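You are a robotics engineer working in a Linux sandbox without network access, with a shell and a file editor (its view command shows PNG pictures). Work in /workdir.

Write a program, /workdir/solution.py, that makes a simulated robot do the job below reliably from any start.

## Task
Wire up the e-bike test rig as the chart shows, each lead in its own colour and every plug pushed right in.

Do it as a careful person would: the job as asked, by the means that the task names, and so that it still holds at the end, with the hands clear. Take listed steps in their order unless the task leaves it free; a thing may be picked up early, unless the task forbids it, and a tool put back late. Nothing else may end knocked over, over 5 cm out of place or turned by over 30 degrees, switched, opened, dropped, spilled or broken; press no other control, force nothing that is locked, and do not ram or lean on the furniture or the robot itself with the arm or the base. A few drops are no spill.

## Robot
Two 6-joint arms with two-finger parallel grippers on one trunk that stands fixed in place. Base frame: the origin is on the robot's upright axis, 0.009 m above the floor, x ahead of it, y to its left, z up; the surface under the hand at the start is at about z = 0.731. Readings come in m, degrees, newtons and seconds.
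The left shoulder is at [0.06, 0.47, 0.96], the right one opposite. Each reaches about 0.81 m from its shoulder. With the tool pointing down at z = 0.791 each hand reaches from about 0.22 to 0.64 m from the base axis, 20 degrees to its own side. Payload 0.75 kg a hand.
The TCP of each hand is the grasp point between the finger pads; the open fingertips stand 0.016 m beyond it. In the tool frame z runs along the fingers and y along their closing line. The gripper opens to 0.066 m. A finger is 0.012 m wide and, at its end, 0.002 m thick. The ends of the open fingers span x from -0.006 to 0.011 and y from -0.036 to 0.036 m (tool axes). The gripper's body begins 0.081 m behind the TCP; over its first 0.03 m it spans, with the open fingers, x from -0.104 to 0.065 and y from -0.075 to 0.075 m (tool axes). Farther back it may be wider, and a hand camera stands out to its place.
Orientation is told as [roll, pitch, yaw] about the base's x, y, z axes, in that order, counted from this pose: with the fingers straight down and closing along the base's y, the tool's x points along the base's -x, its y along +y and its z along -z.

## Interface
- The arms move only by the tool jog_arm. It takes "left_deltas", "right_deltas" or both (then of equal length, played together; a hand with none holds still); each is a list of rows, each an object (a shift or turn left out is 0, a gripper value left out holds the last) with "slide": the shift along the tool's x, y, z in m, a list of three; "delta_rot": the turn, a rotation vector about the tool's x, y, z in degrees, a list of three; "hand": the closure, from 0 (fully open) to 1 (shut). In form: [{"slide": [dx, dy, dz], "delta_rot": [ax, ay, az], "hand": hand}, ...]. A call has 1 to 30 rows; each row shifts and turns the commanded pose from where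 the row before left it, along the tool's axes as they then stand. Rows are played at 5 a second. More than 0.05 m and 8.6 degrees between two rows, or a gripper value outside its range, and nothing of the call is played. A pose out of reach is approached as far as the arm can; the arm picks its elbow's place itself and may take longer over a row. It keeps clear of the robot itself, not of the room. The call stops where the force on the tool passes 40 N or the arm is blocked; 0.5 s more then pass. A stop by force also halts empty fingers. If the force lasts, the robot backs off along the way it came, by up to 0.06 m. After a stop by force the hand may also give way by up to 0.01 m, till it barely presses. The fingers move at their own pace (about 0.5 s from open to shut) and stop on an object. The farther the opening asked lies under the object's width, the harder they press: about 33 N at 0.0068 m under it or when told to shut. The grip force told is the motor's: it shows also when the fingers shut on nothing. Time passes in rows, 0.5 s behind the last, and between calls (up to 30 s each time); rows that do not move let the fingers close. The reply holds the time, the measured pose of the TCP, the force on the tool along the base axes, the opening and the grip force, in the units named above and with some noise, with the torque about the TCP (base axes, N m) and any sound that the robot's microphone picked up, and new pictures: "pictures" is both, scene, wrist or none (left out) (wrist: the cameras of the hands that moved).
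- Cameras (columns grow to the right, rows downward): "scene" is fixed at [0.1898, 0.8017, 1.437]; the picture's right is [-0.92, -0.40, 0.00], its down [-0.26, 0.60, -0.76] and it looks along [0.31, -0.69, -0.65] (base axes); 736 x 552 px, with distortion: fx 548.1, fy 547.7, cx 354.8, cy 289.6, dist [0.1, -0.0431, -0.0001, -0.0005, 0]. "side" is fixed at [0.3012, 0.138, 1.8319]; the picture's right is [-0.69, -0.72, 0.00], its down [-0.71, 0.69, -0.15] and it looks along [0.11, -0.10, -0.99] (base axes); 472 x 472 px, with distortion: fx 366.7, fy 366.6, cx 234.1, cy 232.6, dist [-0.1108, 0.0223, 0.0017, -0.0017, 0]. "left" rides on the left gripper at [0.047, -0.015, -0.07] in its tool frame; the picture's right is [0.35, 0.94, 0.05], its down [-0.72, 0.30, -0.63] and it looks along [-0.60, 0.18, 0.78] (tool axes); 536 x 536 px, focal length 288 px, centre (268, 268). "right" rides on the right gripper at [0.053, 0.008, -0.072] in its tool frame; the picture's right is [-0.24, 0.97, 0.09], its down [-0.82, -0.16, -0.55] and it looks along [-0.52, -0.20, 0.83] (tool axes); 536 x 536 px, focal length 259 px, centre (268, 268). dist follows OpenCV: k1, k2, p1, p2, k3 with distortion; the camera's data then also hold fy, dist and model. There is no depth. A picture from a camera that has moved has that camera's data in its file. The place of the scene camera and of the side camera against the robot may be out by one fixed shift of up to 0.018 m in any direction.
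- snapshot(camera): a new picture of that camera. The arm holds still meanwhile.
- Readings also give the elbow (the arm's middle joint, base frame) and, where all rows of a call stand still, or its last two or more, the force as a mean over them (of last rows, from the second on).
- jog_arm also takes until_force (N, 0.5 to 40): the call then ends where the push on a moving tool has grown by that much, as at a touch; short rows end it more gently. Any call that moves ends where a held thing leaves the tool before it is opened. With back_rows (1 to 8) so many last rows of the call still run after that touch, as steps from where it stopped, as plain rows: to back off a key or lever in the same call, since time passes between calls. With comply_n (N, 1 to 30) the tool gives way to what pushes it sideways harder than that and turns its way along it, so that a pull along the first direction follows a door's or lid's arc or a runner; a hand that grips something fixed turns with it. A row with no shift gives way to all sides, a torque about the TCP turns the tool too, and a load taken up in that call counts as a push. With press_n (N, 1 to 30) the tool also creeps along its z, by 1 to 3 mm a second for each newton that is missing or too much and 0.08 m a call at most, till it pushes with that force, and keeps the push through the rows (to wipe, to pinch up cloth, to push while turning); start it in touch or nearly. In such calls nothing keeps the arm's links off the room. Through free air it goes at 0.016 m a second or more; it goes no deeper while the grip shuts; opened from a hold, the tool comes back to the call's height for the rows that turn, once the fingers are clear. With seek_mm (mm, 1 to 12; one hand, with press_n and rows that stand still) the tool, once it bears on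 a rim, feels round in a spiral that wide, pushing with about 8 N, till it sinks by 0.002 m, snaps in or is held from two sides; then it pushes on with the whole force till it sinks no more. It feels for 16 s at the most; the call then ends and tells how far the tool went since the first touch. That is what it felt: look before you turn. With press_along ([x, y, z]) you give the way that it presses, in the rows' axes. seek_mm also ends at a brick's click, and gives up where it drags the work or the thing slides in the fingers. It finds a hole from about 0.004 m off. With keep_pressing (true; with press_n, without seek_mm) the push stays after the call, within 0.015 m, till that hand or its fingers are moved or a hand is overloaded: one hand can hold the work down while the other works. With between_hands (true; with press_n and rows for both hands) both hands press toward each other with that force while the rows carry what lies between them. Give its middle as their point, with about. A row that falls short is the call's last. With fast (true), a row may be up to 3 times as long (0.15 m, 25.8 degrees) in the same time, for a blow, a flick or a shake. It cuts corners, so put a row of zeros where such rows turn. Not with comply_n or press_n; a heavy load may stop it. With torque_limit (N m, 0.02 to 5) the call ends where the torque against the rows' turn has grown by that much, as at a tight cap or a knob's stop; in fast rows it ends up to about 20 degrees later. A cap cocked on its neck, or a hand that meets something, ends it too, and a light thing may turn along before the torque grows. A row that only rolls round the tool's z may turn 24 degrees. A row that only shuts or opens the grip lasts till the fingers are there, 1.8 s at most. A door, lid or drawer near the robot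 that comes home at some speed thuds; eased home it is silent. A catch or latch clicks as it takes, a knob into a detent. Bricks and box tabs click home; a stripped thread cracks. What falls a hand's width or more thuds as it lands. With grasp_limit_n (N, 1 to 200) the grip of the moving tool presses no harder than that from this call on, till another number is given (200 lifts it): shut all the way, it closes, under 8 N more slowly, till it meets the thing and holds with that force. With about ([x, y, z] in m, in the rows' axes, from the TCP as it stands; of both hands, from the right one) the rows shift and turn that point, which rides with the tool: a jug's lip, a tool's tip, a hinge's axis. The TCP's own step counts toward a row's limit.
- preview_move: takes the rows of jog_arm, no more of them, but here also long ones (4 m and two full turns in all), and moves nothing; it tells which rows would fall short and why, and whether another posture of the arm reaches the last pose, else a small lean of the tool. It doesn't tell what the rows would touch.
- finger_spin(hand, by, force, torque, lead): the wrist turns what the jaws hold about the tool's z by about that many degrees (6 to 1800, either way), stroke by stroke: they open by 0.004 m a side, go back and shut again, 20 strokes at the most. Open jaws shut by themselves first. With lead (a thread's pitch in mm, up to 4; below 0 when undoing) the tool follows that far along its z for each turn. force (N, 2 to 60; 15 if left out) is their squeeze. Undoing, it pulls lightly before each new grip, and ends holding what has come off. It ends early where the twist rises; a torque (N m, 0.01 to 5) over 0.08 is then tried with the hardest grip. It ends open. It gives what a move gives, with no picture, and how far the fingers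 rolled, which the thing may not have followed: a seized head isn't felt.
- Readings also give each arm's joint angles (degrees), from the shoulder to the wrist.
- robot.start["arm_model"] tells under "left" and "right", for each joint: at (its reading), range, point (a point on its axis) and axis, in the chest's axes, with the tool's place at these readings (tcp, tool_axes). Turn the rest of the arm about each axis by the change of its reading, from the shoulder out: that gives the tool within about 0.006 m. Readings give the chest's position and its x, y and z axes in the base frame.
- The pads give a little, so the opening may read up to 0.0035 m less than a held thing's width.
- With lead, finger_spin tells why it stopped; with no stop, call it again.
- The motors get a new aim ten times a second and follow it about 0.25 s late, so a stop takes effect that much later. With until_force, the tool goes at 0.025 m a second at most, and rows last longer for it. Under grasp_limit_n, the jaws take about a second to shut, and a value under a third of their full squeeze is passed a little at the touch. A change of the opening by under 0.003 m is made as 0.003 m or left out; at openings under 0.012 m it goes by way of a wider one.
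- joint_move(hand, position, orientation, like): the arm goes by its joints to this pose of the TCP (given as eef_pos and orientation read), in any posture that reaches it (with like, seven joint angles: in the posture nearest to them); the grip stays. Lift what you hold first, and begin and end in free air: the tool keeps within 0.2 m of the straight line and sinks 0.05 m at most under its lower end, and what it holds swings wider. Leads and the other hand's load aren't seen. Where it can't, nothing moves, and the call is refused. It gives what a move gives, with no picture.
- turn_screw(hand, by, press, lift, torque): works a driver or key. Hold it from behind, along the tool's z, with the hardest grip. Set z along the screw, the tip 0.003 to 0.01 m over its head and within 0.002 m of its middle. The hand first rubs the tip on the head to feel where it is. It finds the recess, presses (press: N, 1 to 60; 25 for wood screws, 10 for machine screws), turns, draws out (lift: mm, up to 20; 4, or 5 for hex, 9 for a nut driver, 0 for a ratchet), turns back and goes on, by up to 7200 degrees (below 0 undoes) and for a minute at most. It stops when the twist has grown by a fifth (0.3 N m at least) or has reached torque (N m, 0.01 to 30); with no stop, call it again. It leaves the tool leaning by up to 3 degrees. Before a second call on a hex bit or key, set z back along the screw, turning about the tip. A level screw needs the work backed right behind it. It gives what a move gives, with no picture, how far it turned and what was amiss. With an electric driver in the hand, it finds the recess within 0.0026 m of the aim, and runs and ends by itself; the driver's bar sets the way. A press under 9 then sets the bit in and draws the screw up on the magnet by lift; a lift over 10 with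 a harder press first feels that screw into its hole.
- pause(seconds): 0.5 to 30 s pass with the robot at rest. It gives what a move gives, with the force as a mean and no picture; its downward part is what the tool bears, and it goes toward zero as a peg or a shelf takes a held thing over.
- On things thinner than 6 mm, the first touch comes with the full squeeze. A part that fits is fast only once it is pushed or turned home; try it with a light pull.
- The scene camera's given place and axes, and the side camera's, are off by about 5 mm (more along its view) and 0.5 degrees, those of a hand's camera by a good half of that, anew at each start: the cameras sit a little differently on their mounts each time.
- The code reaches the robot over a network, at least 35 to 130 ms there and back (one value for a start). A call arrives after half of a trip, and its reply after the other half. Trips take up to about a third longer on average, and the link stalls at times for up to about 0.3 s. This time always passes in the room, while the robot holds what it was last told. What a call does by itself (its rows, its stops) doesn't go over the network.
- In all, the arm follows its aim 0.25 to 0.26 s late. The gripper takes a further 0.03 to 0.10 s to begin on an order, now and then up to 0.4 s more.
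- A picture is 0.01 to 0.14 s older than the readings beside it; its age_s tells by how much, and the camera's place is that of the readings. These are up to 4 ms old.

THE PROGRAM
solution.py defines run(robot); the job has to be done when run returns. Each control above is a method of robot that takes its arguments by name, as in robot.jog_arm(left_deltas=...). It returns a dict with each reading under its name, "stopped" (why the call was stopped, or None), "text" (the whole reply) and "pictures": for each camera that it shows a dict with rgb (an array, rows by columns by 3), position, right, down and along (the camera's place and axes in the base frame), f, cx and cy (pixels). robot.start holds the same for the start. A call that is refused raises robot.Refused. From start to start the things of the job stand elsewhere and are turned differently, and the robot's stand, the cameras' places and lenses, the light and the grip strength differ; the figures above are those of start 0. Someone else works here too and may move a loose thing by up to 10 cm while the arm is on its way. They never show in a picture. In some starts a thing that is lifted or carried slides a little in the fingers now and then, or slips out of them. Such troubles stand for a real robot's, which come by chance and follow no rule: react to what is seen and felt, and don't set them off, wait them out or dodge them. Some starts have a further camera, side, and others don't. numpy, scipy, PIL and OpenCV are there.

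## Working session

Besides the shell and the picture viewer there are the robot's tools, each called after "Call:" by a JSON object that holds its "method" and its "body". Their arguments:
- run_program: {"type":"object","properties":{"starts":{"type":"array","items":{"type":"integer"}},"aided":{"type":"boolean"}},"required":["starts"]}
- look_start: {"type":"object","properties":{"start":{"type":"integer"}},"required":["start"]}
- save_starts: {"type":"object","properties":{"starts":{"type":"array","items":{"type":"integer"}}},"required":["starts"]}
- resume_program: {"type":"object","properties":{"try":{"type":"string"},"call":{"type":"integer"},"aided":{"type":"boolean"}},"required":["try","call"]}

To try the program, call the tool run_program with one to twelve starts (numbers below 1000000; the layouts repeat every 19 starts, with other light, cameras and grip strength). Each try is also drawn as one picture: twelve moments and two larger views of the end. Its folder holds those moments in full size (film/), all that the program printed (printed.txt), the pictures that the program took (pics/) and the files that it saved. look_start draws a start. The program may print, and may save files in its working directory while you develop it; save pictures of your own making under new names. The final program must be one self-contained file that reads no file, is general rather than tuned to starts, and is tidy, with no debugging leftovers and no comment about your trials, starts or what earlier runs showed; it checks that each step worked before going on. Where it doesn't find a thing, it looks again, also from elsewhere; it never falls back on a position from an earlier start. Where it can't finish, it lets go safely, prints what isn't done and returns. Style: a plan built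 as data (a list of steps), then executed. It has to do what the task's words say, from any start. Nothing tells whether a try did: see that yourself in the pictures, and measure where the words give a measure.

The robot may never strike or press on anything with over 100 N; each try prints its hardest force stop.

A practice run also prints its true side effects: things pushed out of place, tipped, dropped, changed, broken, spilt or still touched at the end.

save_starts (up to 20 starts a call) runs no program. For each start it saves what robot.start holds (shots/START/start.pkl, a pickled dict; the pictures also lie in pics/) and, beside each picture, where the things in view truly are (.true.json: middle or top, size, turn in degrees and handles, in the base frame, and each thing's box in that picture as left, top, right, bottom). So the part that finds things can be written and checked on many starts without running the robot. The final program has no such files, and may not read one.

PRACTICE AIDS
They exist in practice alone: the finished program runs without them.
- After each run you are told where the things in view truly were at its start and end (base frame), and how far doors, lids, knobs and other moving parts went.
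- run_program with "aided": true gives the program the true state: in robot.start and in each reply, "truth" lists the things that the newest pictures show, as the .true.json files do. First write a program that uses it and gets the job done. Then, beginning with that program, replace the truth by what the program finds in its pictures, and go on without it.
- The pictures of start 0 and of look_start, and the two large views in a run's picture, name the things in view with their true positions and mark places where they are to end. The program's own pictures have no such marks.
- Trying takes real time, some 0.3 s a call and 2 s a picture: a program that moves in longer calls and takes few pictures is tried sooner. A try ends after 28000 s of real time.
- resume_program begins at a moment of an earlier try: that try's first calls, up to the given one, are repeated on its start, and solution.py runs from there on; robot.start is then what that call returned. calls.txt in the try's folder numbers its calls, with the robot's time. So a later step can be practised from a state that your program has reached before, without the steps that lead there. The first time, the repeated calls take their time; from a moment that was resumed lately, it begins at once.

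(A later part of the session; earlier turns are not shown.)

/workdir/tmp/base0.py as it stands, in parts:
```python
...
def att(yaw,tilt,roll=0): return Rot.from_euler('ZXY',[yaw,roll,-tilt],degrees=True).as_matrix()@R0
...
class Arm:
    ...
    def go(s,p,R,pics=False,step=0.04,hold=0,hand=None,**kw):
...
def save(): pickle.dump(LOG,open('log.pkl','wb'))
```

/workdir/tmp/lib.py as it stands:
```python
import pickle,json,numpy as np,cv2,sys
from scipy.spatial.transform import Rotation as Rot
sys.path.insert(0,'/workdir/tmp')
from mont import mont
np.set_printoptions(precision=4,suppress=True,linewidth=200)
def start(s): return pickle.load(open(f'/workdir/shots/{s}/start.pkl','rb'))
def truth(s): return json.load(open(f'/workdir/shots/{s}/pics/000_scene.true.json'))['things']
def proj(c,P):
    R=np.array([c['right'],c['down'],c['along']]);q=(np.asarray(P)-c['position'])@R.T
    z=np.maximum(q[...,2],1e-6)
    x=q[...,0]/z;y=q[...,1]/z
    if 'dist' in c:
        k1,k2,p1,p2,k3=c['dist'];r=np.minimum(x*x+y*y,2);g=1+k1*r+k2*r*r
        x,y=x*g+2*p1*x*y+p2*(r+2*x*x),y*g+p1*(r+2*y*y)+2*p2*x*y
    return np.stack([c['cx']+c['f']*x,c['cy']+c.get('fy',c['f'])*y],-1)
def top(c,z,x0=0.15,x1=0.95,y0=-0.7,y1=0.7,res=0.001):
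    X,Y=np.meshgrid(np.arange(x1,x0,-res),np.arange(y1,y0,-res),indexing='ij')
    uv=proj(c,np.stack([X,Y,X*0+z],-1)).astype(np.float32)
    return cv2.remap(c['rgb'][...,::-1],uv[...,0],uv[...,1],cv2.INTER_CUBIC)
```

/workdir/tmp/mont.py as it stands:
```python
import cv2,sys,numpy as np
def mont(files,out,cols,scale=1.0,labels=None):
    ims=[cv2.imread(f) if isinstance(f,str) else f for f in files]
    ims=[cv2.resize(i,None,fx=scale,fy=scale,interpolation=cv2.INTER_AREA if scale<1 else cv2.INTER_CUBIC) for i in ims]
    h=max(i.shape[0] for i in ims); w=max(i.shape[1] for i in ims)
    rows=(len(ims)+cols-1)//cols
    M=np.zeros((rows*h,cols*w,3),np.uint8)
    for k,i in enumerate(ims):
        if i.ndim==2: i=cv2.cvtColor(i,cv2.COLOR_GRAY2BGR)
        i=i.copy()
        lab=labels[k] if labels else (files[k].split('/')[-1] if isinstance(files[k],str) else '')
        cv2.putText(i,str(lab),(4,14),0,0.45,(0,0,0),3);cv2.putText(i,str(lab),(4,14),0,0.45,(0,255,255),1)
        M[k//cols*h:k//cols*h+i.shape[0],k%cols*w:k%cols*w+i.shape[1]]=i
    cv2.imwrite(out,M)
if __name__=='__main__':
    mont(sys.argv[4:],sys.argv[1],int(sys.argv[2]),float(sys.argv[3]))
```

View /workdir/tmp/m.jpg

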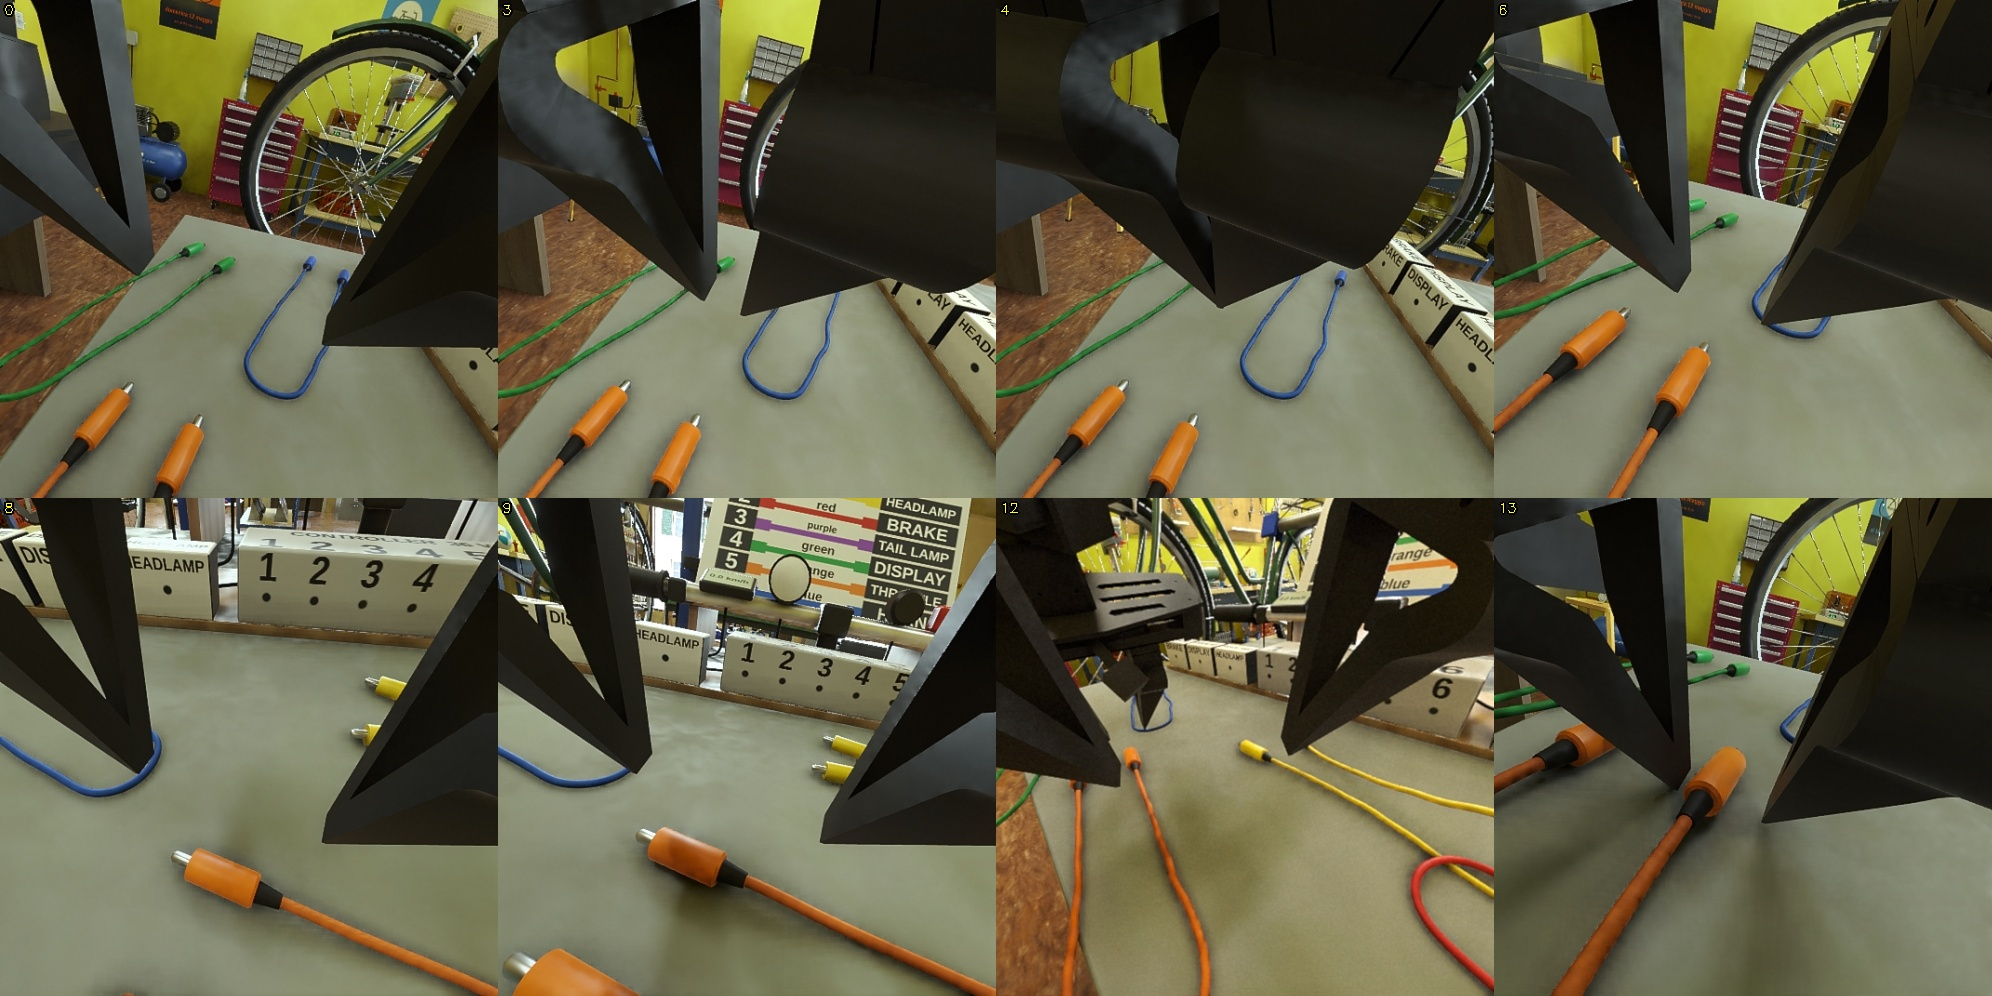

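```bash
cd /workdir; cat > tmp/kin.py <<'E'
import sys;sys.path.insert(0,'/workdir/tmp')
from lib import *
R0=np.diag([-1.,1,-1])
def ori(o): return Rot.from_euler('xyz',o,degrees=True).as_matrix()@R0
class Kin:
    def __init__(s,m):
        k=[0,1,3,4,5,6];s.at=np.radians(m['at'])[k];s.pt=np.array(m['point'])[k]+[0,0,.96];s.ax=np.array(m['axis'])[k];s.ax/=np.linalg.norm(s.ax,axis=1)[:,None]
        s.tcp=np.array(m['tcp'])+[0,0,.96];u,_,v=np.linalg.svd(np.array(m['tool_axes']).T);s.R=u@v
    def fk(s,q):
        R=np.eye(3);t=np.zeros(3);A=[];P=[]
        for a,p,d in zip(s.ax,s.pt,q-s.at):
            A.append(R@a);P.append(R@p+t)
            r=cv2.Rodrigues(a*d)[0];t=t+R@(p-r@p);R=R@r
        p=R@s.tcp+t;A=np.array(A);P=np.array(P)
        s.P=P;s.A=A
        return p,R@s.R,np.vstack([np.cross(A,p-P).T,A.T])
    def ik(s,p,R,q):
        for i in range(30):
            a,b,J=s.fk(q);q=q+np.linalg.solve(J,np.r_[p-a,Rot.from_matrix(R@b.T).as_rotvec()])
        return q
def Q(r,h): return np.radians(r[h+'_joint angles'])[[0,1,3,4,5,6]]
if __name__=='__main__':
    st=start(0);K={h:Kin(st['arm_model'][h]) for h in('left','right')}
    for run in('002','003'):
        last={h:Q(st,h) for h in K}
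        for h,p,R,r in pickle.load(open(f'runs/{run}_start0/log.pkl','rb')):
            if h not in K: continue
            q=Q(r,h);qm=K[h].ik(np.array(r[h+'_eef_pos']),ori(r[h+'_orientation']),q);qc=K[h].ik(p,R,q)
            a,b,J=K[h].fk(q)
            tau=J.T@np.r_[r[h+'_contact_force'],r[h+'_wrist_torque']]
            f=lambda v,n=2:' '.join(f'{x:5.{n}f}' for x in v)
            print(h[0],'dq',f(np.degrees(q-last[h]),0),'| c-m',f(np.degrees(qc-qm)),'| tau',f(tau),'| fk',f((a-r[h+'_eef_pos'])*1e3,1));last[h]=q
E
python3 tmp/kin.py
```

```text
r dq   -27   -39    53     0   -14   -27 | c-m -0.03 -0.95  1.19 -0.37 -0.51  0.15 | tau -0.06 -0.02 -1.05 -0.02 -0.58  0.03 | fk   0.2   0.2   0.0
l dq   -30    -4    24     0   -21   -30 | c-m  0.34  0.82 -0.17 -0.34 -0.18  0.35 | tau  0.27 -0.76 -0.73  0.12 -0.03 -0.01 | fk   0.6   0.1   0.1
l dq    26    15   -20    -0     6    26 | c-m -0.02  0.92 -1.19 -0.23  0.32  0.13 | tau  0.04  0.42  1.35  0.05  0.73  0.02 | fk  -0.1  -0.2  -0.1
l dq    15    19   -30    -8     5    16 | c-m -0.01  0.27 -0.61 -0.07  0.11  0.35 | tau -0.03  1.07  1.84  0.15  1.16 -0.00 | fk   0.3  -0.1   0.3
l dq    -1    19   -11    -9   -13     3 | c-m -0.00 -0.23  0.60 -0.33 -1.22  0.60 | tau -0.60  1.34  2.27  0.11  1.79  0.00 | fk   0.2   0.0   0.3
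l dq    -6   -13    27    -1   -15    -1 | c-m  0.17 -1.71  1.24 -0.35 -0.95 -0.02 | tau  0.44 -0.05 -1.60 -0.01 -1.21  0.01 | fk  -0.2  -0.2   0.5
l dq    -7   -10    18    -0   -10    -4 | c-m  0.16 -1.31  0.94 -0.41 -0.78  0.09 | tau  0.26 -0.64 -1.84 -0.06 -0.98  0.02 | fk  -0.5  -0.1  -0.1
l dq    -8    -7    13     1    -8    -8 | c-m  0.09 -0.95  0.58 -0.52 -0.52  0.35 | tau  0.17  0.08 -1.35 -0.11 -0.78 -0.04 | fk  -0.2  -0.3   0.1
l dq   -10    -5     9     4    -6   -13 | c-m -0.03 -0.76  0.43 -0.65 -0.49  0.31 | tau  0.04  0.59 -0.79 -0.07 -0.52 -0.03 | fk  -0.1  -0.3   0.4
l dq   -12    -3     5     8    -3   -18 | c-m -0.03 -0.58  0.32 -1.14 -0.64  0.79 | tau  0.03  0.16 -1.41 -0.06 -0.74 -0.04 | fk   0.3   0.1   0.2
l dq     0     4     6   -32   -20    33 | c-m  0.07  0.63  0.43 -5.33 -0.15  3.88 | tau  0.55 -0.75 -0.51  0.01 -0.24  0.00 | fk  -0.2  -0.1   0.0
l dq    13     2    -4   -13     6    22 | c-m  0.06  0.80 -0.61 -1.71  0.46  1.58 | tau  0.18 -0.75  0.51  0.06  0.12  0.01 | fk   0.2  -0.3   0.1
l dq    11     4    -8     3     8     6 | c-m -0.17  0.77 -0.82  0.18  0.27 -0.15 | tau -0.33 -0.33  0.83  0.03  0.43 -0.03 | fk   0.1   0.4  -0.1
l dq     8     6   -13     6     9     0 | c-m  0.17  0.58 -0.86  0.57  0.50 -0.36 | tau  0.24  0.02  1.12  0.15  0.44 -0.01 | fk   0.2  -0.6   0.2
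l dq     7     8   -17     6    10    -2 | c-m -0.03  0.41 -0.44  0.30  0.12 -0.01 | tau -0.33  0.03  1.13  0.08  0.73 -0.01 | fk   0.1   0.2   0.3
l dq     6    12   -24     5    13    -3 | c-m -0.17  0.59 -1.17  0.51  0.46 -0.26 | tau -0.13  0.02  1.20  0.08  1.03 -0.03 | fk  -0.2  -0.2   0.0
l dq     5   -31    40   -18    -6    20 | c-m  0.17 -1.54  1.50 -0.63 -0.45  0.70 | tau  0.35 -0.02 -1.51 -0.24 -0.90  0.05 | fk  -0.3  -0.0   0.0
l dq    -9     2   -27    19    15   -31 | c-m  0.02  0.25 -0.36  0.19  0.05  0.13 | tau -0.42  0.52  1.69  0.17  1.16 -0.03 | fk   0.2   0.5  -0.4
l dq   -32   -47    53    30    15   -41 | c-m -0.40 -0.41  0.11 -0.25  0.89 -0.45 | tau  0.20 -0.07 -0.94  0.14 -0.67 -0.02 | fk  -0.1  -0.3  -0.3
r dq    10    34   -33     0    -2    10 | c-m  0.10  0.56 -0.68 -0.54  0.26  0.43 | tau  0.24  0.08  1.33  0.13  0.89  0.03 | fk  -0.0   0.4   0.2
r dq    18    34   -59    -9    19    17 | c-m  0.01  0.15  0.05 -0.28 -0.15  0.60 | tau  0.06  1.18  1.60  0.11  1.44 -0.02 | fk   0.2  -0.2   0.0
r dq    -3     3    19    -3   -36     5 | c-m  0.03  0.23  0.39 -0.34 -0.41  0.31 | tau -0.21 -1.37 -1.26 -0.10 -0.58 -0.00 | fk  -0.1   0.2  -0.0
r dq    -6   -13    28     0   -14    -3 | c-m  0.23 -1.59  0.82 -0.34 -0.51  0.19 | tau  0.12  0.87 -0.95 -0.01 -0.93  0.01 | fk   0.1   0.0  -0.1
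r dq    -7   -10    18     2    -9    -7 | c-m -0.03 -1.16  0.47 -0.45 -0.55  0.18 | tau  0.18  0.25 -1.24 -0.05 -0.75 -0.03 | fk   0.7   0.1   0.9
r dq    -9    -7    13     5    -6   -12 | c-m -0.05 -1.09  0.65 -0.71 -0.61  0.37 | tau  0.51  0.34 -1.34  0.06 -0.81 -0.01 | fk  -0.0  -0.6  -0.2
r dq     2     3     5   -34   -15    35 | c-m -0.07  0.75  0.61 -3.69 -0.61  2.79 | tau  0.01 -0.94 -0.73 -0.03 -0.15  0.02 | fk  -0.2  -0.5  -0.3
r dq     9     6   -12     2     8     3 | c-m -0.11  0.86 -0.88 -0.93  0.33  1.17 | tau  0.05 -0.16  1.00  0.06  0.42 -0.03 | fk   0.2  -0.2  -0.2
r dq     7     9   -18     5    11    -1 | c-m -0.01  0.65 -0.57 -0.58  0.11  0.57 | tau  0.09  0.47  1.47  0.14  0.69 -0.04 | fk   0.2   0.2   0.5
r dq     6    14   -27     5    14    -3 | c-m -0.36  0.04  0.44 -0.35 -0.50  0.51 | tau -0.65  0.51  1.48 -0.02  1.14 -0.03 | fk  -0.1   0.4   0.1
r dq     9   -16    16   -16    12    11 | c-m  0.07 -1.38  0.33 -0.34  0.47  0.40 | tau  0.93  0.70 -1.10 -0.00 -1.40 -0.02 | fk  -0.2   0.0  -0.2
r dq   -37   -57    50    42    18   -56 | c-m  0.29 -0.46  0.25 -0.46  0.44  0.29 | tau -0.20 -0.31 -1.35 -0.15 -0.72 -0.01 | fk   0.3   0.4  -0.2
l dq    10    17    16   -20   -17    95 | c-m  0.27  0.52 -0.37 -0.12  0.05  0.42 | tau -0.50  0.11  1.25  0.03  0.79 -0.01 | fk   0.2  -0.0   0.4
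l dq     0     0     0    -0     0     0 | c-m  0.26  0.46 -0.38 -0.02  0.05 -0.00 | tau -0.29  0.26  0.98  0.06  0.56 -0.00 | fk   0.1   0.0   0.2
l dq     0     0     0     0     0     0 | c-m  0.27  0.44 -0.35 -0.05  0.01 -0.07 | tau -0.16  0.19  1.15  0.11  0.68 -0.01 | fk   0.1   0.0   0.2
l dq     0     0     0     0     0     0 | c-m  0.23  0.47 -0.39  0.05  0.12 -0.05 | tau -0.35 -0.01  0.55 -0.02  0.46 -0.01 | fk  -0.4  -0.3   0.2
l dq     0     0     0    -0    -0     0 | c-m  0.24  0.44 -0.34  0.05  0.10 -0.04 | tau -0.10  0.26  0.76  0.15  0.48  0.01 | fk  -0.1  -0.3   0.2
l dq     0     0     0     0     0     0 | c-m  0.22  0.46 -0.38  0.09  0.15 -0.16 | tau -0.05  0.01  0.97  0.15  0.65 -0.00 | fk  -0.1  -0.3   0.2
l dq     0     7     1    -1    -7     3 | c-m  0.14  0.63  0.49 -0.21 -0.53  0.04 | tau  0.06 -0.62 -0.63 -0.09 -0.07 -0.00 | fk   0.4  -0.0   0.6
l dq   -14    -7    14    21   -23   -26 | c-m  0.00 -0.69  0.54  0.45 -0.41 -0.23 | tau -0.02  0.13 -1.40 -0.06 -0.82 -0.01 | fk  -0.4  -0.2  -0.2
l dq     2     2    -6     0     3   -87 | c-m  0.11  0.41 -0.19 -0.00 -0.22 -0.39 | tau -0.16  0.20  1.19 -0.03  0.62  0.02 | fk   0.4  -0.5   0.5
l dq     9    -7    20   -51   -27    56 | c-m  0.20 -0.63  0.54 -0.89 -0.39  0.18 | tau  0.46  0.17 -1.15 -0.05 -0.55  0.02 | fk  -0.3  -0.1  -0.3
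l dq   -12    -1    -2    83     3  -145 | c-m -0.26  0.46 -0.46 -0.10  0.38  0.04 | tau -0.15 -0.15  0.74 -0.16  0.23 -0.06 | fk  -0.2  -0.1   0.1
l dq    16    14   -25   -54    42   203 | c-m -0.15  0.70 -0.60  0.26  0.24  0.14 | tau  0.06  0.56  1.46  0.24  0.66 -0.04 | fk  -0.6  -0.0  -0.1
r dq     9    15    14     1   -55   -51 | c-m  0.29  6.03 -2.63  6.45 -7.41 -15.64 | tau -0.12  0.51  1.38 -0.05  0.89 -0.02 | fk  -0.0   0.3   0.3
l dq    -0     5    -1    -1    -4     2 | c-m -0.16  1.94 -0.66 -0.14 -1.19  0.72 | tau  0.22 -1.59 -0.24 -0.06  0.48 -0.07 | fk   0.1   0.2  -0.2
```

```bash
cd /workdir; cat >> tmp/base0.py <<'E'
def fl(yaw,tilt,roll=0): return att(yaw,tilt,roll)@np.diag([-1.,-1,1])
E
cat tmp/base0.py > solution.py; cat >> solution.py <<'E'
def run(robot):
    L=Arm(robot,'left');R=Arm(robot,'right')
    R.go([0.3,-0.2,0.95],att(0,0))
    p=np.array([0.352,0.212,0.737]);A=fl(76,28);d=np.array([np.cos(1.326),np.sin(1.326),0])
    g=p-A[:,2]*0.010+d*0.002
    L.go(g+[0,0,0.12],A,True,hand=0.5)
    L.go(g+[0,0,0.06],A,True)
    L.go(g+[0,0,0.025],A,True)
    L.go(g+[0,0,-0.012],A,True,until_force=6,step=0.005);L.cp[2]=L.p[2]
    L.go(L.cp,A,True,hand=1)
    L.go(L.cp+[0,0,0.06],A,True)
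    B=fl(-2,28);h=np.array([0.562,0.298,0.763]);t=h-B[:,2]*0.010-np.array([0.024,0,0])
    L.go(t+[-0.08,0,0.03],B,True)
    L.go(t+[-0.04,0,0.0],B,True)
    L.go(t+[-0.02,0,0.0],B,True)
    c=L.cp.copy()
    for ax in (2,1,0):
        print('axis',ax)
        for s in (2,4,6,8,10,12,14,12,10,8,6,4,2,0):
            v=np.zeros(3);v[ax]=s*1e-3*(-1 if ax==0 else 1)
            L.go(c+v,B,s in(14,0))
    save()
E
```

```text
(no output)
```

Call:
{"method": "run_program", "body": {"starts": [0]}}

```text
start 0: the program ran to its end; ended at 49 s after 52 calls; force stops 0; side effects: rig orange lead b is still touched; picture: runs/004_start0/film.png
truly, at the start (base frame, m): yellow lead middle [0.431, -0.004, 0.747]; yellow plug middle [0.436, 0.122, 0.737], turned -4.0 degrees; yellow plug middle [0.484, 0.103, 0.737], turned -26.0 degrees; red lead middle [0.376, -0.114, 0.736]; red plug middle [0.305, -0.22, 0.737], turned 156.0 degrees; red plug middle [0.35, -0.232, 0.737], turned 158.0 degrees; purple lead middle [0.417, -0.165, 0.736]; purple plug middle [0.385, -0.285, 0.737], turned 173.0 degrees; purple plug middle [0.435, -0.29, 0.737], turned -1.0 degrees; green lead middle [0.279, 0.319, 0.731]; green plug middle [0.318, 0.438, 0.737], turned -30.0 degrees; green plug middle [0.359, 0.414, 0.737], turned -30.0 degrees; orange lead middle [0.291, 0.103, 0.734]; orange plug middle [0.306, 0.227, 0.737], turned -18.0 degrees; orange plug middle [0.352, 0.212, 0.737], turned -14.0 degrees; blue lead middle [0.443, 0.342, 0.734]
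truly, at the end (base frame, m): yellow lead middle [0.431, -0.004, 0.747]; yellow plug middle [0.436, 0.122, 0.737], turned -4.0 degrees; yellow plug middle [0.484, 0.103, 0.737], turned -26.0 degrees; red lead middle [0.376, -0.114, 0.736]; red plug middle [0.305, -0.22, 0.737], turned 156.0 degrees; red plug middle [0.35, -0.232, 0.737], turned 158.0 degrees; purple lead middle [0.417, -0.165, 0.736]; purple plug middle [0.385, -0.285, 0.737], turned 173.0 degrees; purple plug middle [0.435, -0.29, 0.737], turned -1.0 degrees; green lead middle [0.278, 0.319, 0.731]; green plug middle [0.318, 0.438, 0.737], turned -31.0 degrees; green plug middle [0.359, 0.414, 0.737], turned -30.0 degrees; orange lead middle [0.382, 0.205, 0.74]; orange plug middle [0.303, 0.292, 0.738], turned 164.0 degrees; orange plug middle [0.517, 0.283, 0.765], turned 85.0 degrees; blue lead middle [0.443, 0.342, 0.734]
F [3.2, -1.1, -1.7] w 0.0111 32.5 None
left t 34.1 cmd [0.5133 0.3082 0.7718] err mm [ 1.4 -0.6  0.5] deg [-0.5 -0.1  0.2] F [1.6, -1.8, -0.2] w 0.0111 33.1 None
left t 34.8 cmd [0.5133 0.3062 0.7718] err mm [ 0.4 -0.9  0.4] deg [-0.5  0.   0.1] F [0.7, 0.9, -0.4] w 0.0111 32.7 None
left t 35.6 cmd [0.5133 0.3042 0.7718] err mm [-1.  -0.2  0.2] deg [-0.3  0.1 -0.1] F [-0.6, 0.3, -0.1] w 0.0111 32.9 None
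left t 36.4 cmd [0.5133 0.3022 0.7718] err mm [-2.3  0.4 -0. ] deg [-0.3  0.3 -0. ] F [-2.4, 2.1, -0.2] w 0.0111 33.1 None
left t 37.1 cmd [0.5133 0.3002 0.7718] err mm [-2.1  0.2  0.5] deg [-0.3  0.2 -0. ] F [-4.0, 1.7, 1.5] w 0.0111 33.5 None
left t 37.9 cmd [0.5133 0.2982 0.7718] err mm [-1.9  0.4  1.3] deg [-0.3  0.2  0.1] F [-3.3, 1.9, 0.4] w 0.0111 33.3 None
axis 0
left t 38.7 cmd [0.5113 0.2982 0.7718] err mm [-0.3 -0.7  1.5] deg [-0.4  0.1  0.2] F [-1.7, -0.1, 0.4] w 0.0111 32.8 None
left t 39.5 cmd [0.5093 0.2982 0.7718] err mm [ 1.8 -1.6  1.9] deg [-0.4 -0.1  0.3] F [2.0, -1.2, -0.7] w 0.0111 33.2 None
left t 40.2 cmd [0.5073 0.2982 0.7718] err mm [ 1.8 -0.4  0.3] deg [-0.3  0.1  0.4] F [2.2, -0.9, 0.6] w 0.0111 32.8 None
left t 41.0 cmd [0.5053 0.2982 0.7718] err mm [ 1.6 -0.1 -1.4] deg [-0.3  0.2  0.4] F [2.7, -0.6, -1.9] w 0.0111 32.6 None
left t 41.8 cmd [0.5033 0.2982 0.7718] err mm [ 0.8  0.  -3.2] deg [-0.2  0.3  0.3] F [3.3, -2.0, -1.9] w 0.0111 32.5 None
left t 42.5 cmd [0.5013 0.2982 0.7718] err mm [ 1.   0.3 -4.2] deg [-0.1  0.4  0.4] F [3.0, -1.1, -1.4] w 0.0111 33.3 None
left t 43.3 cmd [0.4993 0.2982 0.7718] err mm [ 0.7 -0.5 -5.9] deg [-0.1  0.6  0.4] F [4.1, -2.3, -2.1] w 0.0111 33.2 None
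left t 44.1 cmd [0.5013 0.2982 0.7718] err mm [-2.  -0.9 -5.8] deg [-0.1  0.7  0.1] F [1.0, -0.6, -1.5] w 0.0111 33.1 None
left t 44.9 cmd [0.5033 0.2982 0.7718] err mm [-4.5 -1.1 -6.1] deg [-0.1  1.  -0. ] F [-1.5, 1.1, -1.7] w 0.0111 33.2 None
left t 45.6 cmd [0.5053 0.2982 0.7718] err mm [-4.7 -2.1 -4.8] deg [-0.1  0.8 -0.2] F [-2.0, 0.3, -1.7] w 0.0111 33.8 None
left t 46.4 cmd [0.5073 0.2982 0.7718] err mm [-4.2 -2.1 -3.5] deg [-0.2  0.6 -0.2] F [-2.0, 1.3, -0.4] w 0.0111 32.6 None
left t 47.2 cmd [0.5093 0.2982 0.7718] err mm [-4.3 -1.2 -2.4] deg [-0.2  0.5 -0.2] F [-2.1, 2.3, -0.1] w 0.0111 32.7 None
left t 47.9 cmd [0.5113 0.2982 0.7718] err mm [-2.9 -2.1 -0.1] deg [-0.3  0.2 -0.2] F [-3.6, 1.7, 0.4] w 0.0111 32.7 None
left t 48.7 cmd [0.5133 0.2982 0.7718] err mm [-2.7 -2.9  1.2] deg [-0.3  0.1 -0.2] F [-2.6, 2.5, 1.5] w 0.0111 33.5 None
```

```bash
cd /workdir; head -32 runs/004_start0/printed.txt | cut -c1-150; cat > tmp/show.py <<'E'
import sys;sys.path.insert(0,'/workdir/tmp')
from lib import *
L=pickle.load(open(sys.argv[1]+'/log.pkl','rb'))
ids=[int(a) for a in sys.argv[4:]]
mont([L[i][3]['pictures'][L[i][0]]['rgb'][:,:,::-1].copy() for i in ids],'/workdir/tmp/m.jpg',int(sys.argv[2]),float(sys.argv[3]),labels=ids)
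E
python3 tmp/show.py runs/004_start0 4 0.93 1 3 4 5 6 7 8 9
```

```text
right t 1.4 cmd [ 0.3  -0.2   0.95] err mm [ 0.9  3.7 -1.7] deg [-0.5  0.3 -0.2] F [2.9, 3.3, -0.3] w 0.0659 0.1 None
left t 5.2 cmd [0.3513 0.2094 0.8658] err mm [ 2.6 -2.4  5. ] deg [-0.7 -0.7  0.5] F [-0.6, -0.8, 2.0] w 0.033 0.1 None
left t 6.1 cmd [0.3513 0.2094 0.8058] err mm [ 3.  -2.6  6.9] deg [-0.5 -0.5  0.1] F [0.6, -2.2, 0.5] w 0.033 0.1 None
left t 6.9 cmd [0.3513 0.2094 0.7708] err mm [ 3.2 -2.8  6.4] deg [-0.3 -0.5  0.1] F [-0.5, -0.5, 1.0] w 0.033 0.1 None
left t 9.2 cmd [0.3513 0.2094 0.7338] err mm [ 1.4 -0.8 12.7] deg [ 0.1 -0.3 -0.2] F [-1.3, -0.2, 3.3] w 0.033 0.0 stopped in row 8 (left hand): the f
left t 10.2 cmd [0.3513 0.2094 0.7465] err mm [ 0.9 -0.6  0. ] deg [ 0.2 -0.  -0.2] F [-1.0, 0.6, 2.2] w 0.0113 33.0 None
left t 11.2 cmd [0.3513 0.2094 0.8065] err mm [ 1.  -1.  -5.7] deg [ 0.2  0.1 -0. ] F [3.5, -2.9, -2.0] w 0.0113 32.8 None
left t 14.3 cmd [0.4533 0.2982 0.8018] err mm [-0.  -1.3 -5.1] deg [0.3 0.3 0.4] F [3.1, -1.6, -2.2] w 0.0111 33.0 None
left t 15.3 cmd [0.4933 0.2982 0.7718] err mm [-4.3 -0.4  2.1] deg [-0.2  0.3 -0.1] F [-3.2, 1.1, 0.8] w 0.0111 33.0 None
left t 16.1 cmd [0.5133 0.2982 0.7718] err mm [-4.4 -1.3  1.5] deg [-0.3  0.1 -0.4] F [-4.2, 1.6, 2.4] w 0.0111 32.8 None
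axis 2
left t 16.9 cmd [0.5133 0.2982 0.7738] err mm [-4.2 -1.3 -0.4] deg [-0.3  0.4 -0.2] F [-2.5, 0.8, -0.4] w 0.0111 32.7 None
left t 17.6 cmd [0.5133 0.2982 0.7758] err mm [-3.5 -1.3 -2.2] deg [-0.2  0.6 -0.2] F [-2.4, 1.9, -0.6] w 0.0111 32.9 None
left t 18.4 cmd [0.5133 0.2982 0.7778] err mm [-3.7 -1.3 -4.2] deg [-0.2  0.7 -0.2] F [-1.0, 1.2, -0.6] w 0.0111 33.2 None
left t 19.1 cmd [0.5133 0.2982 0.7798] err mm [-4.7 -1.  -6.6] deg [-0.1  1.  -0.1] F [-0.9, -0.4, -2.9] w 0.0111 33.0 None
left t 19.9 cmd [0.5133 0.2982 0.7818] err mm [-5.1 -0.7 -8.9] deg [ 0.   1.2 -0.2] F [1.7, 0.1, -3.2] w 0.0111 32.6 None
left t 20.7 cmd [0.5133 0.2982 0.7838] err mm [ -5.7  -0.3 -10.4] deg [ 0.1  1.4 -0.2] F [-0.5, 0.2, -3.5] w 0.0111 33.1 None
left t 21.4 cmd [0.5133 0.2982 0.7858] err mm [ -5.9  -0.5 -10.8] deg [ 0.1  1.4 -0.3] F [0.2, 0.5, -2.8] w 0.0111 32.8 None
left t 22.2 cmd [0.5133 0.2982 0.7838] err mm [-5.8 -0.4 -8.5] deg [ 0.1  1.4 -0.2] F [0.4, 0.4, -2.1] w 0.0111 32.5 None
left t 23.1 cmd [0.5133 0.2982 0.7818] err mm [-5.  -0.1 -6.2] deg [ 0.1  1.2 -0.2] F [-0.2, -0.3, -0.9] w 0.0111 33.1 None
left t 23.9 cmd [0.5133 0.2982 0.7798] err mm [-4.2 -0.7 -3.6] deg [ 0.   0.9 -0.1] F [-0.9, 0.5, 0.7] w 0.0111 33.1 None
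left t 24.6 cmd [0.5133 0.2982 0.7778] err mm [-3.2 -1.4 -0.9] deg [-0.2  0.6 -0.1] F [-1.3, 0.9, 1.5] w 0.0111 33.1 None
left t 25.4 cmd [0.5133 0.2982 0.7758] err mm [-2.1 -2.   1.6] deg [-0.3  0.3 -0.2] F [-2.3, 1.6, 1.0] w 0.0111 33.0 None
left t 26.2 cmd [0.5133 0.2982 0.7738] err mm [-1.8 -2.1  2.7] deg [-0.3  0.2 -0.1] F [-2.0, 1.0, 2.1] w 0.0111 32.7 None
left t 26.9 cmd [0.5133 0.2982 0.7718] err mm [-1.9 -1.9  2.6] deg [-0.3  0.2 -0.1] F [-2.5, 1.1, 2.4] w 0.0111 32.7 None
axis 1
left t 27.7 cmd [0.5133 0.3002 0.7718] err mm [-1.4 -2.6  2.5] deg [-0.3  0.2 -0.1] F [-3.0, 0.9, 2.3] w 0.0111 33.2 None
left t 28.5 cmd [0.5133 0.3022 0.7718] err mm [ 0.1 -3.1  2.3] deg [-0.5  0.1  0.1] F [0.0, -0.5, 1.6] w 0.0111 32.6 None
left t 29.2 cmd [0.5133 0.3042 0.7718] err mm [ 1.  -4.2  2.6] deg [-0.4 -0.1 -0. ] F [1.1, 0.1, 1.4] w 0.0111 33.3 None
left t 30.2 cmd [0.5133 0.3062 0.7718] err mm [ 1.7 -3.7  2.4] deg [-0.4 -0.1 -0. ] F [1.5, -1.1, 0.5] w 0.0111 32.4 None
left t 31.0 cmd [0.5133 0.3082 0.7718] err mm [ 1.5 -4.2  1.5] deg [-0.4 -0.2 -0.1] F [1.2, -1.5, 0.7] w 0.0111 32.4 None
left t 31.8 cmd [0.5133 0.3102 0.7718] err mm [ 2.7 -3.6  1.5] deg [-0.4 -0.1  0. ] F [0.7, -1.5, 0.1] w 0.0111 33.3 None
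```

View /workdir/tmp/m.jpg

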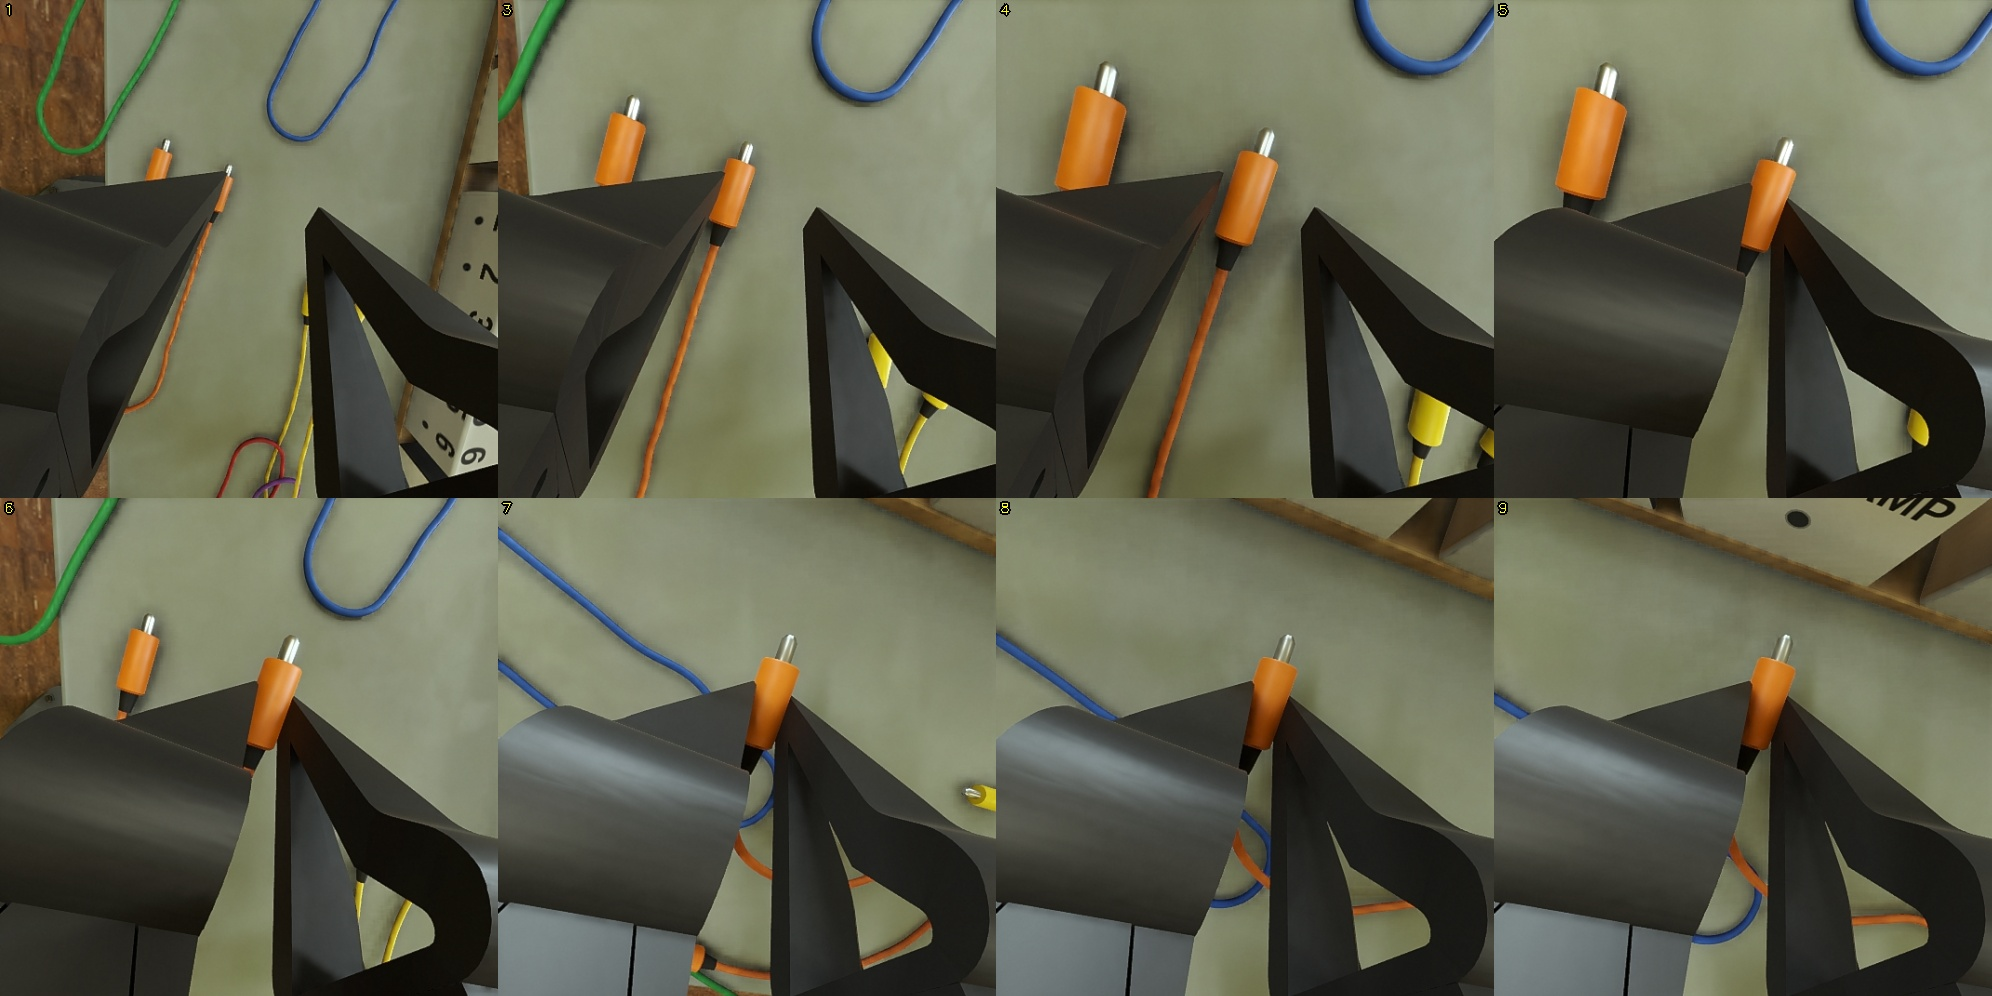

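```bash
cd /workdir
cat > tmp/k2.py <<'E'
import sys;sys.path.insert(0,'/workdir/tmp')
from kin import *
st=start(0);K={h:Kin(st['arm_model'][h]) for h in('left','right')}
last=None
for h,p,R,r in pickle.load(open(f'runs/004_start0/log.pkl','rb'))[7:]:
    q=Q(r,h);qm=K[h].ik(np.array(r[h+'_eef_pos']),ori(r[h+'_orientation']),q);qc=K[h].ik(p,R,q)
    if last is None: last=qm
    a,b,J=K[h].fk(q)
    tau=J.T@np.r_[r[h+'_contact_force'],r[h+'_wrist_torque']]
    f=lambda v,n=2:' '.join(f'{x:5.{n}f}' for x in v)
    print('dq',f(np.degrees(qm-last),2),'| c-m',f(np.degrees(qc-qm)),'| tau',f(tau,1));last=qm
print(np.degrees(q))
E
python3 tmp/k2.py
```

```text
dq  0.00  0.00  0.00  0.00  0.00  0.00 | c-m -0.34 -1.00  0.45  1.01 -0.29 -1.65 | tau   0.0   0.4  -0.8  -0.0  -0.3   0.0
dq -3.12  7.08 -7.05  2.45 -1.99 -5.37 | c-m -0.19  0.75 -0.78 -1.16  0.01  0.94 | tau   0.1   0.3   1.3   0.1   0.5  -0.0
dq -1.28  2.14 -4.24  6.02  0.64 -7.50 | c-m -0.19  0.69 -0.97 -0.42  0.51  0.36 | tau   0.1  -0.4   1.1   0.1   0.4  -0.0
dq -0.02  0.05 -0.28  1.30  0.40 -1.13 | c-m -0.17  0.35 -0.67 -1.10  0.32  0.84 | tau   0.1   0.6   1.1   0.1   0.3  -0.0
dq -0.05  0.07 -0.31  1.06  0.32 -1.20 | c-m -0.12 -0.02 -0.35 -1.55  0.22  1.41 | tau  -0.4   0.8   1.3   0.1   0.5  -0.0
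dq  0.04  0.00 -0.06  0.18  0.20 -0.15 | c-m -0.16 -0.32 -0.28 -1.14  0.24  0.94 | tau  -0.3   0.5   0.7   0.0   0.2  -0.0
dq  0.02 -0.02  0.01  0.68  0.26 -0.64 | c-m -0.17 -0.59 -0.28 -1.24  0.21  0.96 | tau   0.4   1.4   1.0   0.1   0.0  -0.0
dq -0.02  0.02 -0.04  0.53  0.16 -0.62 | c-m -0.15 -0.90 -0.24 -1.21  0.27  0.99 | tau  -0.3   1.2   0.2  -0.0  -0.1  -0.0
dq -0.00 -0.12  0.01  0.59  0.29 -0.59 | c-m -0.14 -1.07 -0.24 -1.24  0.21  1.00 | tau   0.1   1.7   1.1   0.1   0.1  -0.0
dq  0.02 -0.25  0.05  0.45  0.14 -0.54 | c-m -0.16 -1.10 -0.29 -1.15  0.30  0.97 | tau  -0.2   1.3   0.7   0.0   0.1  -0.0
dq  0.00 -0.03 -0.03  0.02  0.08  0.06 | c-m -0.16 -0.78 -0.26 -1.71 -0.01  1.48 | tau  -0.3   1.0   0.5   0.0   0.2   0.0
dq -0.05  0.00 -0.01 -0.50 -0.13  0.43 | c-m -0.11 -0.50 -0.26 -1.77 -0.11  1.63 | tau   0.1   0.5   0.3   0.1   0.1   0.0
dq  0.06 -0.01 -0.01 -0.73 -0.17  0.83 | c-m -0.17 -0.19 -0.25 -1.61 -0.16  1.40 | tau  -0.1  -0.1   0.3   0.0   0.2   0.0
dq  0.01 -0.02 -0.03 -0.47 -0.25  0.54 | c-m -0.18  0.11 -0.22 -1.72 -0.13  1.46 | tau  -0.2  -0.4   0.3   0.0   0.3   0.0
dq -0.00  0.02 -0.05 -0.53 -0.26  0.41 | c-m -0.17  0.38 -0.18 -1.78 -0.09  1.67 | tau  -0.4   0.1   0.9   0.1   0.5   0.0
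dq  0.03  0.17 -0.03 -0.69 -0.11  0.81 | c-m -0.21  0.51 -0.17 -1.69 -0.20  1.50 | tau  -0.1  -0.5   0.4   0.1   0.3   0.0
dq -0.04  0.28  0.05 -0.56 -0.32  0.65 | c-m -0.16  0.53 -0.23 -1.75 -0.09  1.50 | tau  -0.1  -0.6   0.5   0.1   0.4   0.0
dq -0.20  0.00  0.02  0.12 -0.10 -0.29 | c-m -0.22  0.43 -0.05 -1.90 -0.18  1.60 | tau   0.1  -0.4   0.7   0.0   0.4  -0.0
dq -0.30  0.10 -0.09  0.05 -0.23 -0.05 | c-m -0.19  0.23  0.25 -1.98 -0.14  1.47 | tau   0.2  -0.8  -0.5  -0.0  -0.1   0.0
dq -0.14 -0.01  0.03 -0.54 -0.17  0.22 | c-m -0.32  0.14  0.43 -1.47 -0.17  1.06 | tau  -0.3  -0.7  -0.7  -0.0  -0.0   0.0
dq -0.37 -0.02  0.10  0.16 -0.21 -0.47 | c-m -0.21  0.06  0.54 -1.65 -0.15  1.33 | tau   0.2  -0.5  -0.8   0.0  -0.3   0.1
dq -0.19  0.02  0.28 -0.73 -0.40  0.50 | c-m -0.29 -0.05  0.46 -0.93  0.07  0.63 | tau   0.4  -0.6  -0.8   0.0  -0.3   0.0
dq -0.36  0.04 -0.13  0.59  0.10 -0.81 | c-m -0.19 -0.18  0.79 -1.53 -0.23  1.23 | tau   0.6  -0.2  -0.5  -0.0  -0.3  -0.0
dq -0.28 -0.05  0.37 -0.03 -0.35 -0.08 | c-m -0.18 -0.23  0.62 -1.50 -0.07  1.09 | tau   0.0  -0.8  -1.4  -0.1  -0.4   0.0
dq -0.03 -0.01  0.02  0.01 -0.03  0.15 | c-m  0.12 -0.12  0.40 -1.50  0.15  1.16 | tau  -0.0   0.1  -1.0  -0.0  -0.4   0.0
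dq  0.23  0.01  0.02 -0.63  0.01  0.82 | c-m  0.16 -0.04  0.18 -0.86  0.32  0.55 | tau   0.6  -0.3  -0.9   0.0  -0.5   0.0
dq  0.33  0.02 -0.06  0.21  0.17 -0.01 | c-m  0.10  0.03  0.04 -1.05  0.34  0.76 | tau  -0.5   0.1  -0.1  -0.0   0.0   0.0
dq  0.27 -0.04  0.09 -0.16  0.17  0.14 | c-m  0.10  0.17 -0.26 -0.87  0.36  0.82 | tau   0.0   0.1   0.2  -0.0  -0.0  -0.0
dq  0.28 -0.01 -0.02  0.26  0.32 -0.01 | c-m  0.09  0.28 -0.44 -1.11  0.23  1.02 | tau  -0.5   0.6   1.2   0.0   0.5  -0.0
dq  0.30  0.05 -0.20 -0.23  0.19  0.45 | c-m  0.06  0.33 -0.45 -0.85  0.23  0.76 | tau   0.0   0.0   1.3   0.0   0.5  -0.1
dq  0.22 -0.01 -0.23  0.34  0.26  0.01 | c-m  0.10  0.44 -0.44 -1.16  0.16  0.93 | tau  -0.3   0.4   1.4   0.1   0.5   0.0
dq  0.16 -0.04  0.06 -0.42 -0.05  0.64 | c-m  0.06  0.26 -0.05 -1.38  0.09  1.06 | tau   0.3   0.0   0.4   0.1   0.0   0.1
dq  0.17 -0.01  0.01 -0.84  0.02  1.04 | c-m  0.01  0.06  0.39 -1.18 -0.05  0.79 | tau   0.2  -0.1  -0.7   0.0  -0.3   0.0
dq  0.02  0.01  0.36 -0.58  0.00  0.65 | c-m  0.11 -0.17  0.48 -1.26 -0.18  0.93 | tau  -0.1  -0.6  -1.1  -0.0  -0.2   0.1
dq  0.08  0.02  0.44 -0.81 -0.26  0.94 | c-m  0.16 -0.39  0.49 -1.11 -0.04  0.78 | tau  -0.2   0.5  -0.5  -0.1  -0.1  -0.0
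dq  0.17 -0.01  0.53 -1.15 -0.22  1.27 | c-m  0.12 -0.59  0.40 -0.63  0.07  0.32 | tau   0.2   0.2  -1.0   0.0  -0.4   0.1
dq  0.10 -0.03  0.32 -0.63 -0.04  0.75 | c-m  0.14 -0.77  0.52 -0.68 -0.01  0.38 | tau  -0.1   0.1  -0.9  -0.1  -0.3   0.0
dq  0.22  0.08  0.27 -0.36 -0.07  0.60 | c-m  0.05 -1.06  0.69 -1.01 -0.04  0.60 | tau   0.3   0.1  -1.4  -0.1  -0.6  -0.0
dq  0.01 -0.08  0.09  0.52 -0.08 -0.75 | c-m -0.09 -0.77  0.16 -0.84  0.15  0.53 | tau   0.1   0.5  -0.1  -0.0  -0.1  -0.0
dq -0.02  0.02 -0.10  1.29  0.14 -1.37 | c-m -0.20 -0.58 -0.18 -1.45  0.12  1.08 | tau  -0.2   1.1   1.1   0.1   0.3  -0.0
dq  0.01  0.01 -0.33  0.26  0.07 -0.48 | c-m -0.34 -0.38 -0.30 -1.04  0.17  0.75 | tau   0.3   1.1   1.2   0.1   0.2  -0.0
dq -0.15  0.04 -0.39  0.39  0.06 -0.49 | c-m -0.32 -0.21 -0.36 -0.77  0.23  0.44 | tau  -0.2   0.6   1.0   0.0   0.3  -0.0
dq -0.27 -0.04 -0.21  0.66 -0.06 -0.92 | c-m -0.17  0.04 -0.60 -0.77  0.41  0.58 | tau  -0.6   0.5   1.2   0.0   0.5  -0.0
dq -0.07  0.02 -0.61  0.56  0.23 -0.61 | c-m -0.23  0.23 -0.43 -0.68  0.31  0.41 | tau  -0.1   0.5   1.4   0.1   0.5  -0.0
dq -0.01  0.07 -0.50  0.67  0.27 -0.73 | c-m -0.34  0.37 -0.38 -0.71  0.17  0.38 | tau  -0.6  -0.2   0.9  -0.0   0.5  -0.0
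[  25.4   31.7  109.7  -40.1   16.1 -120.2]
```

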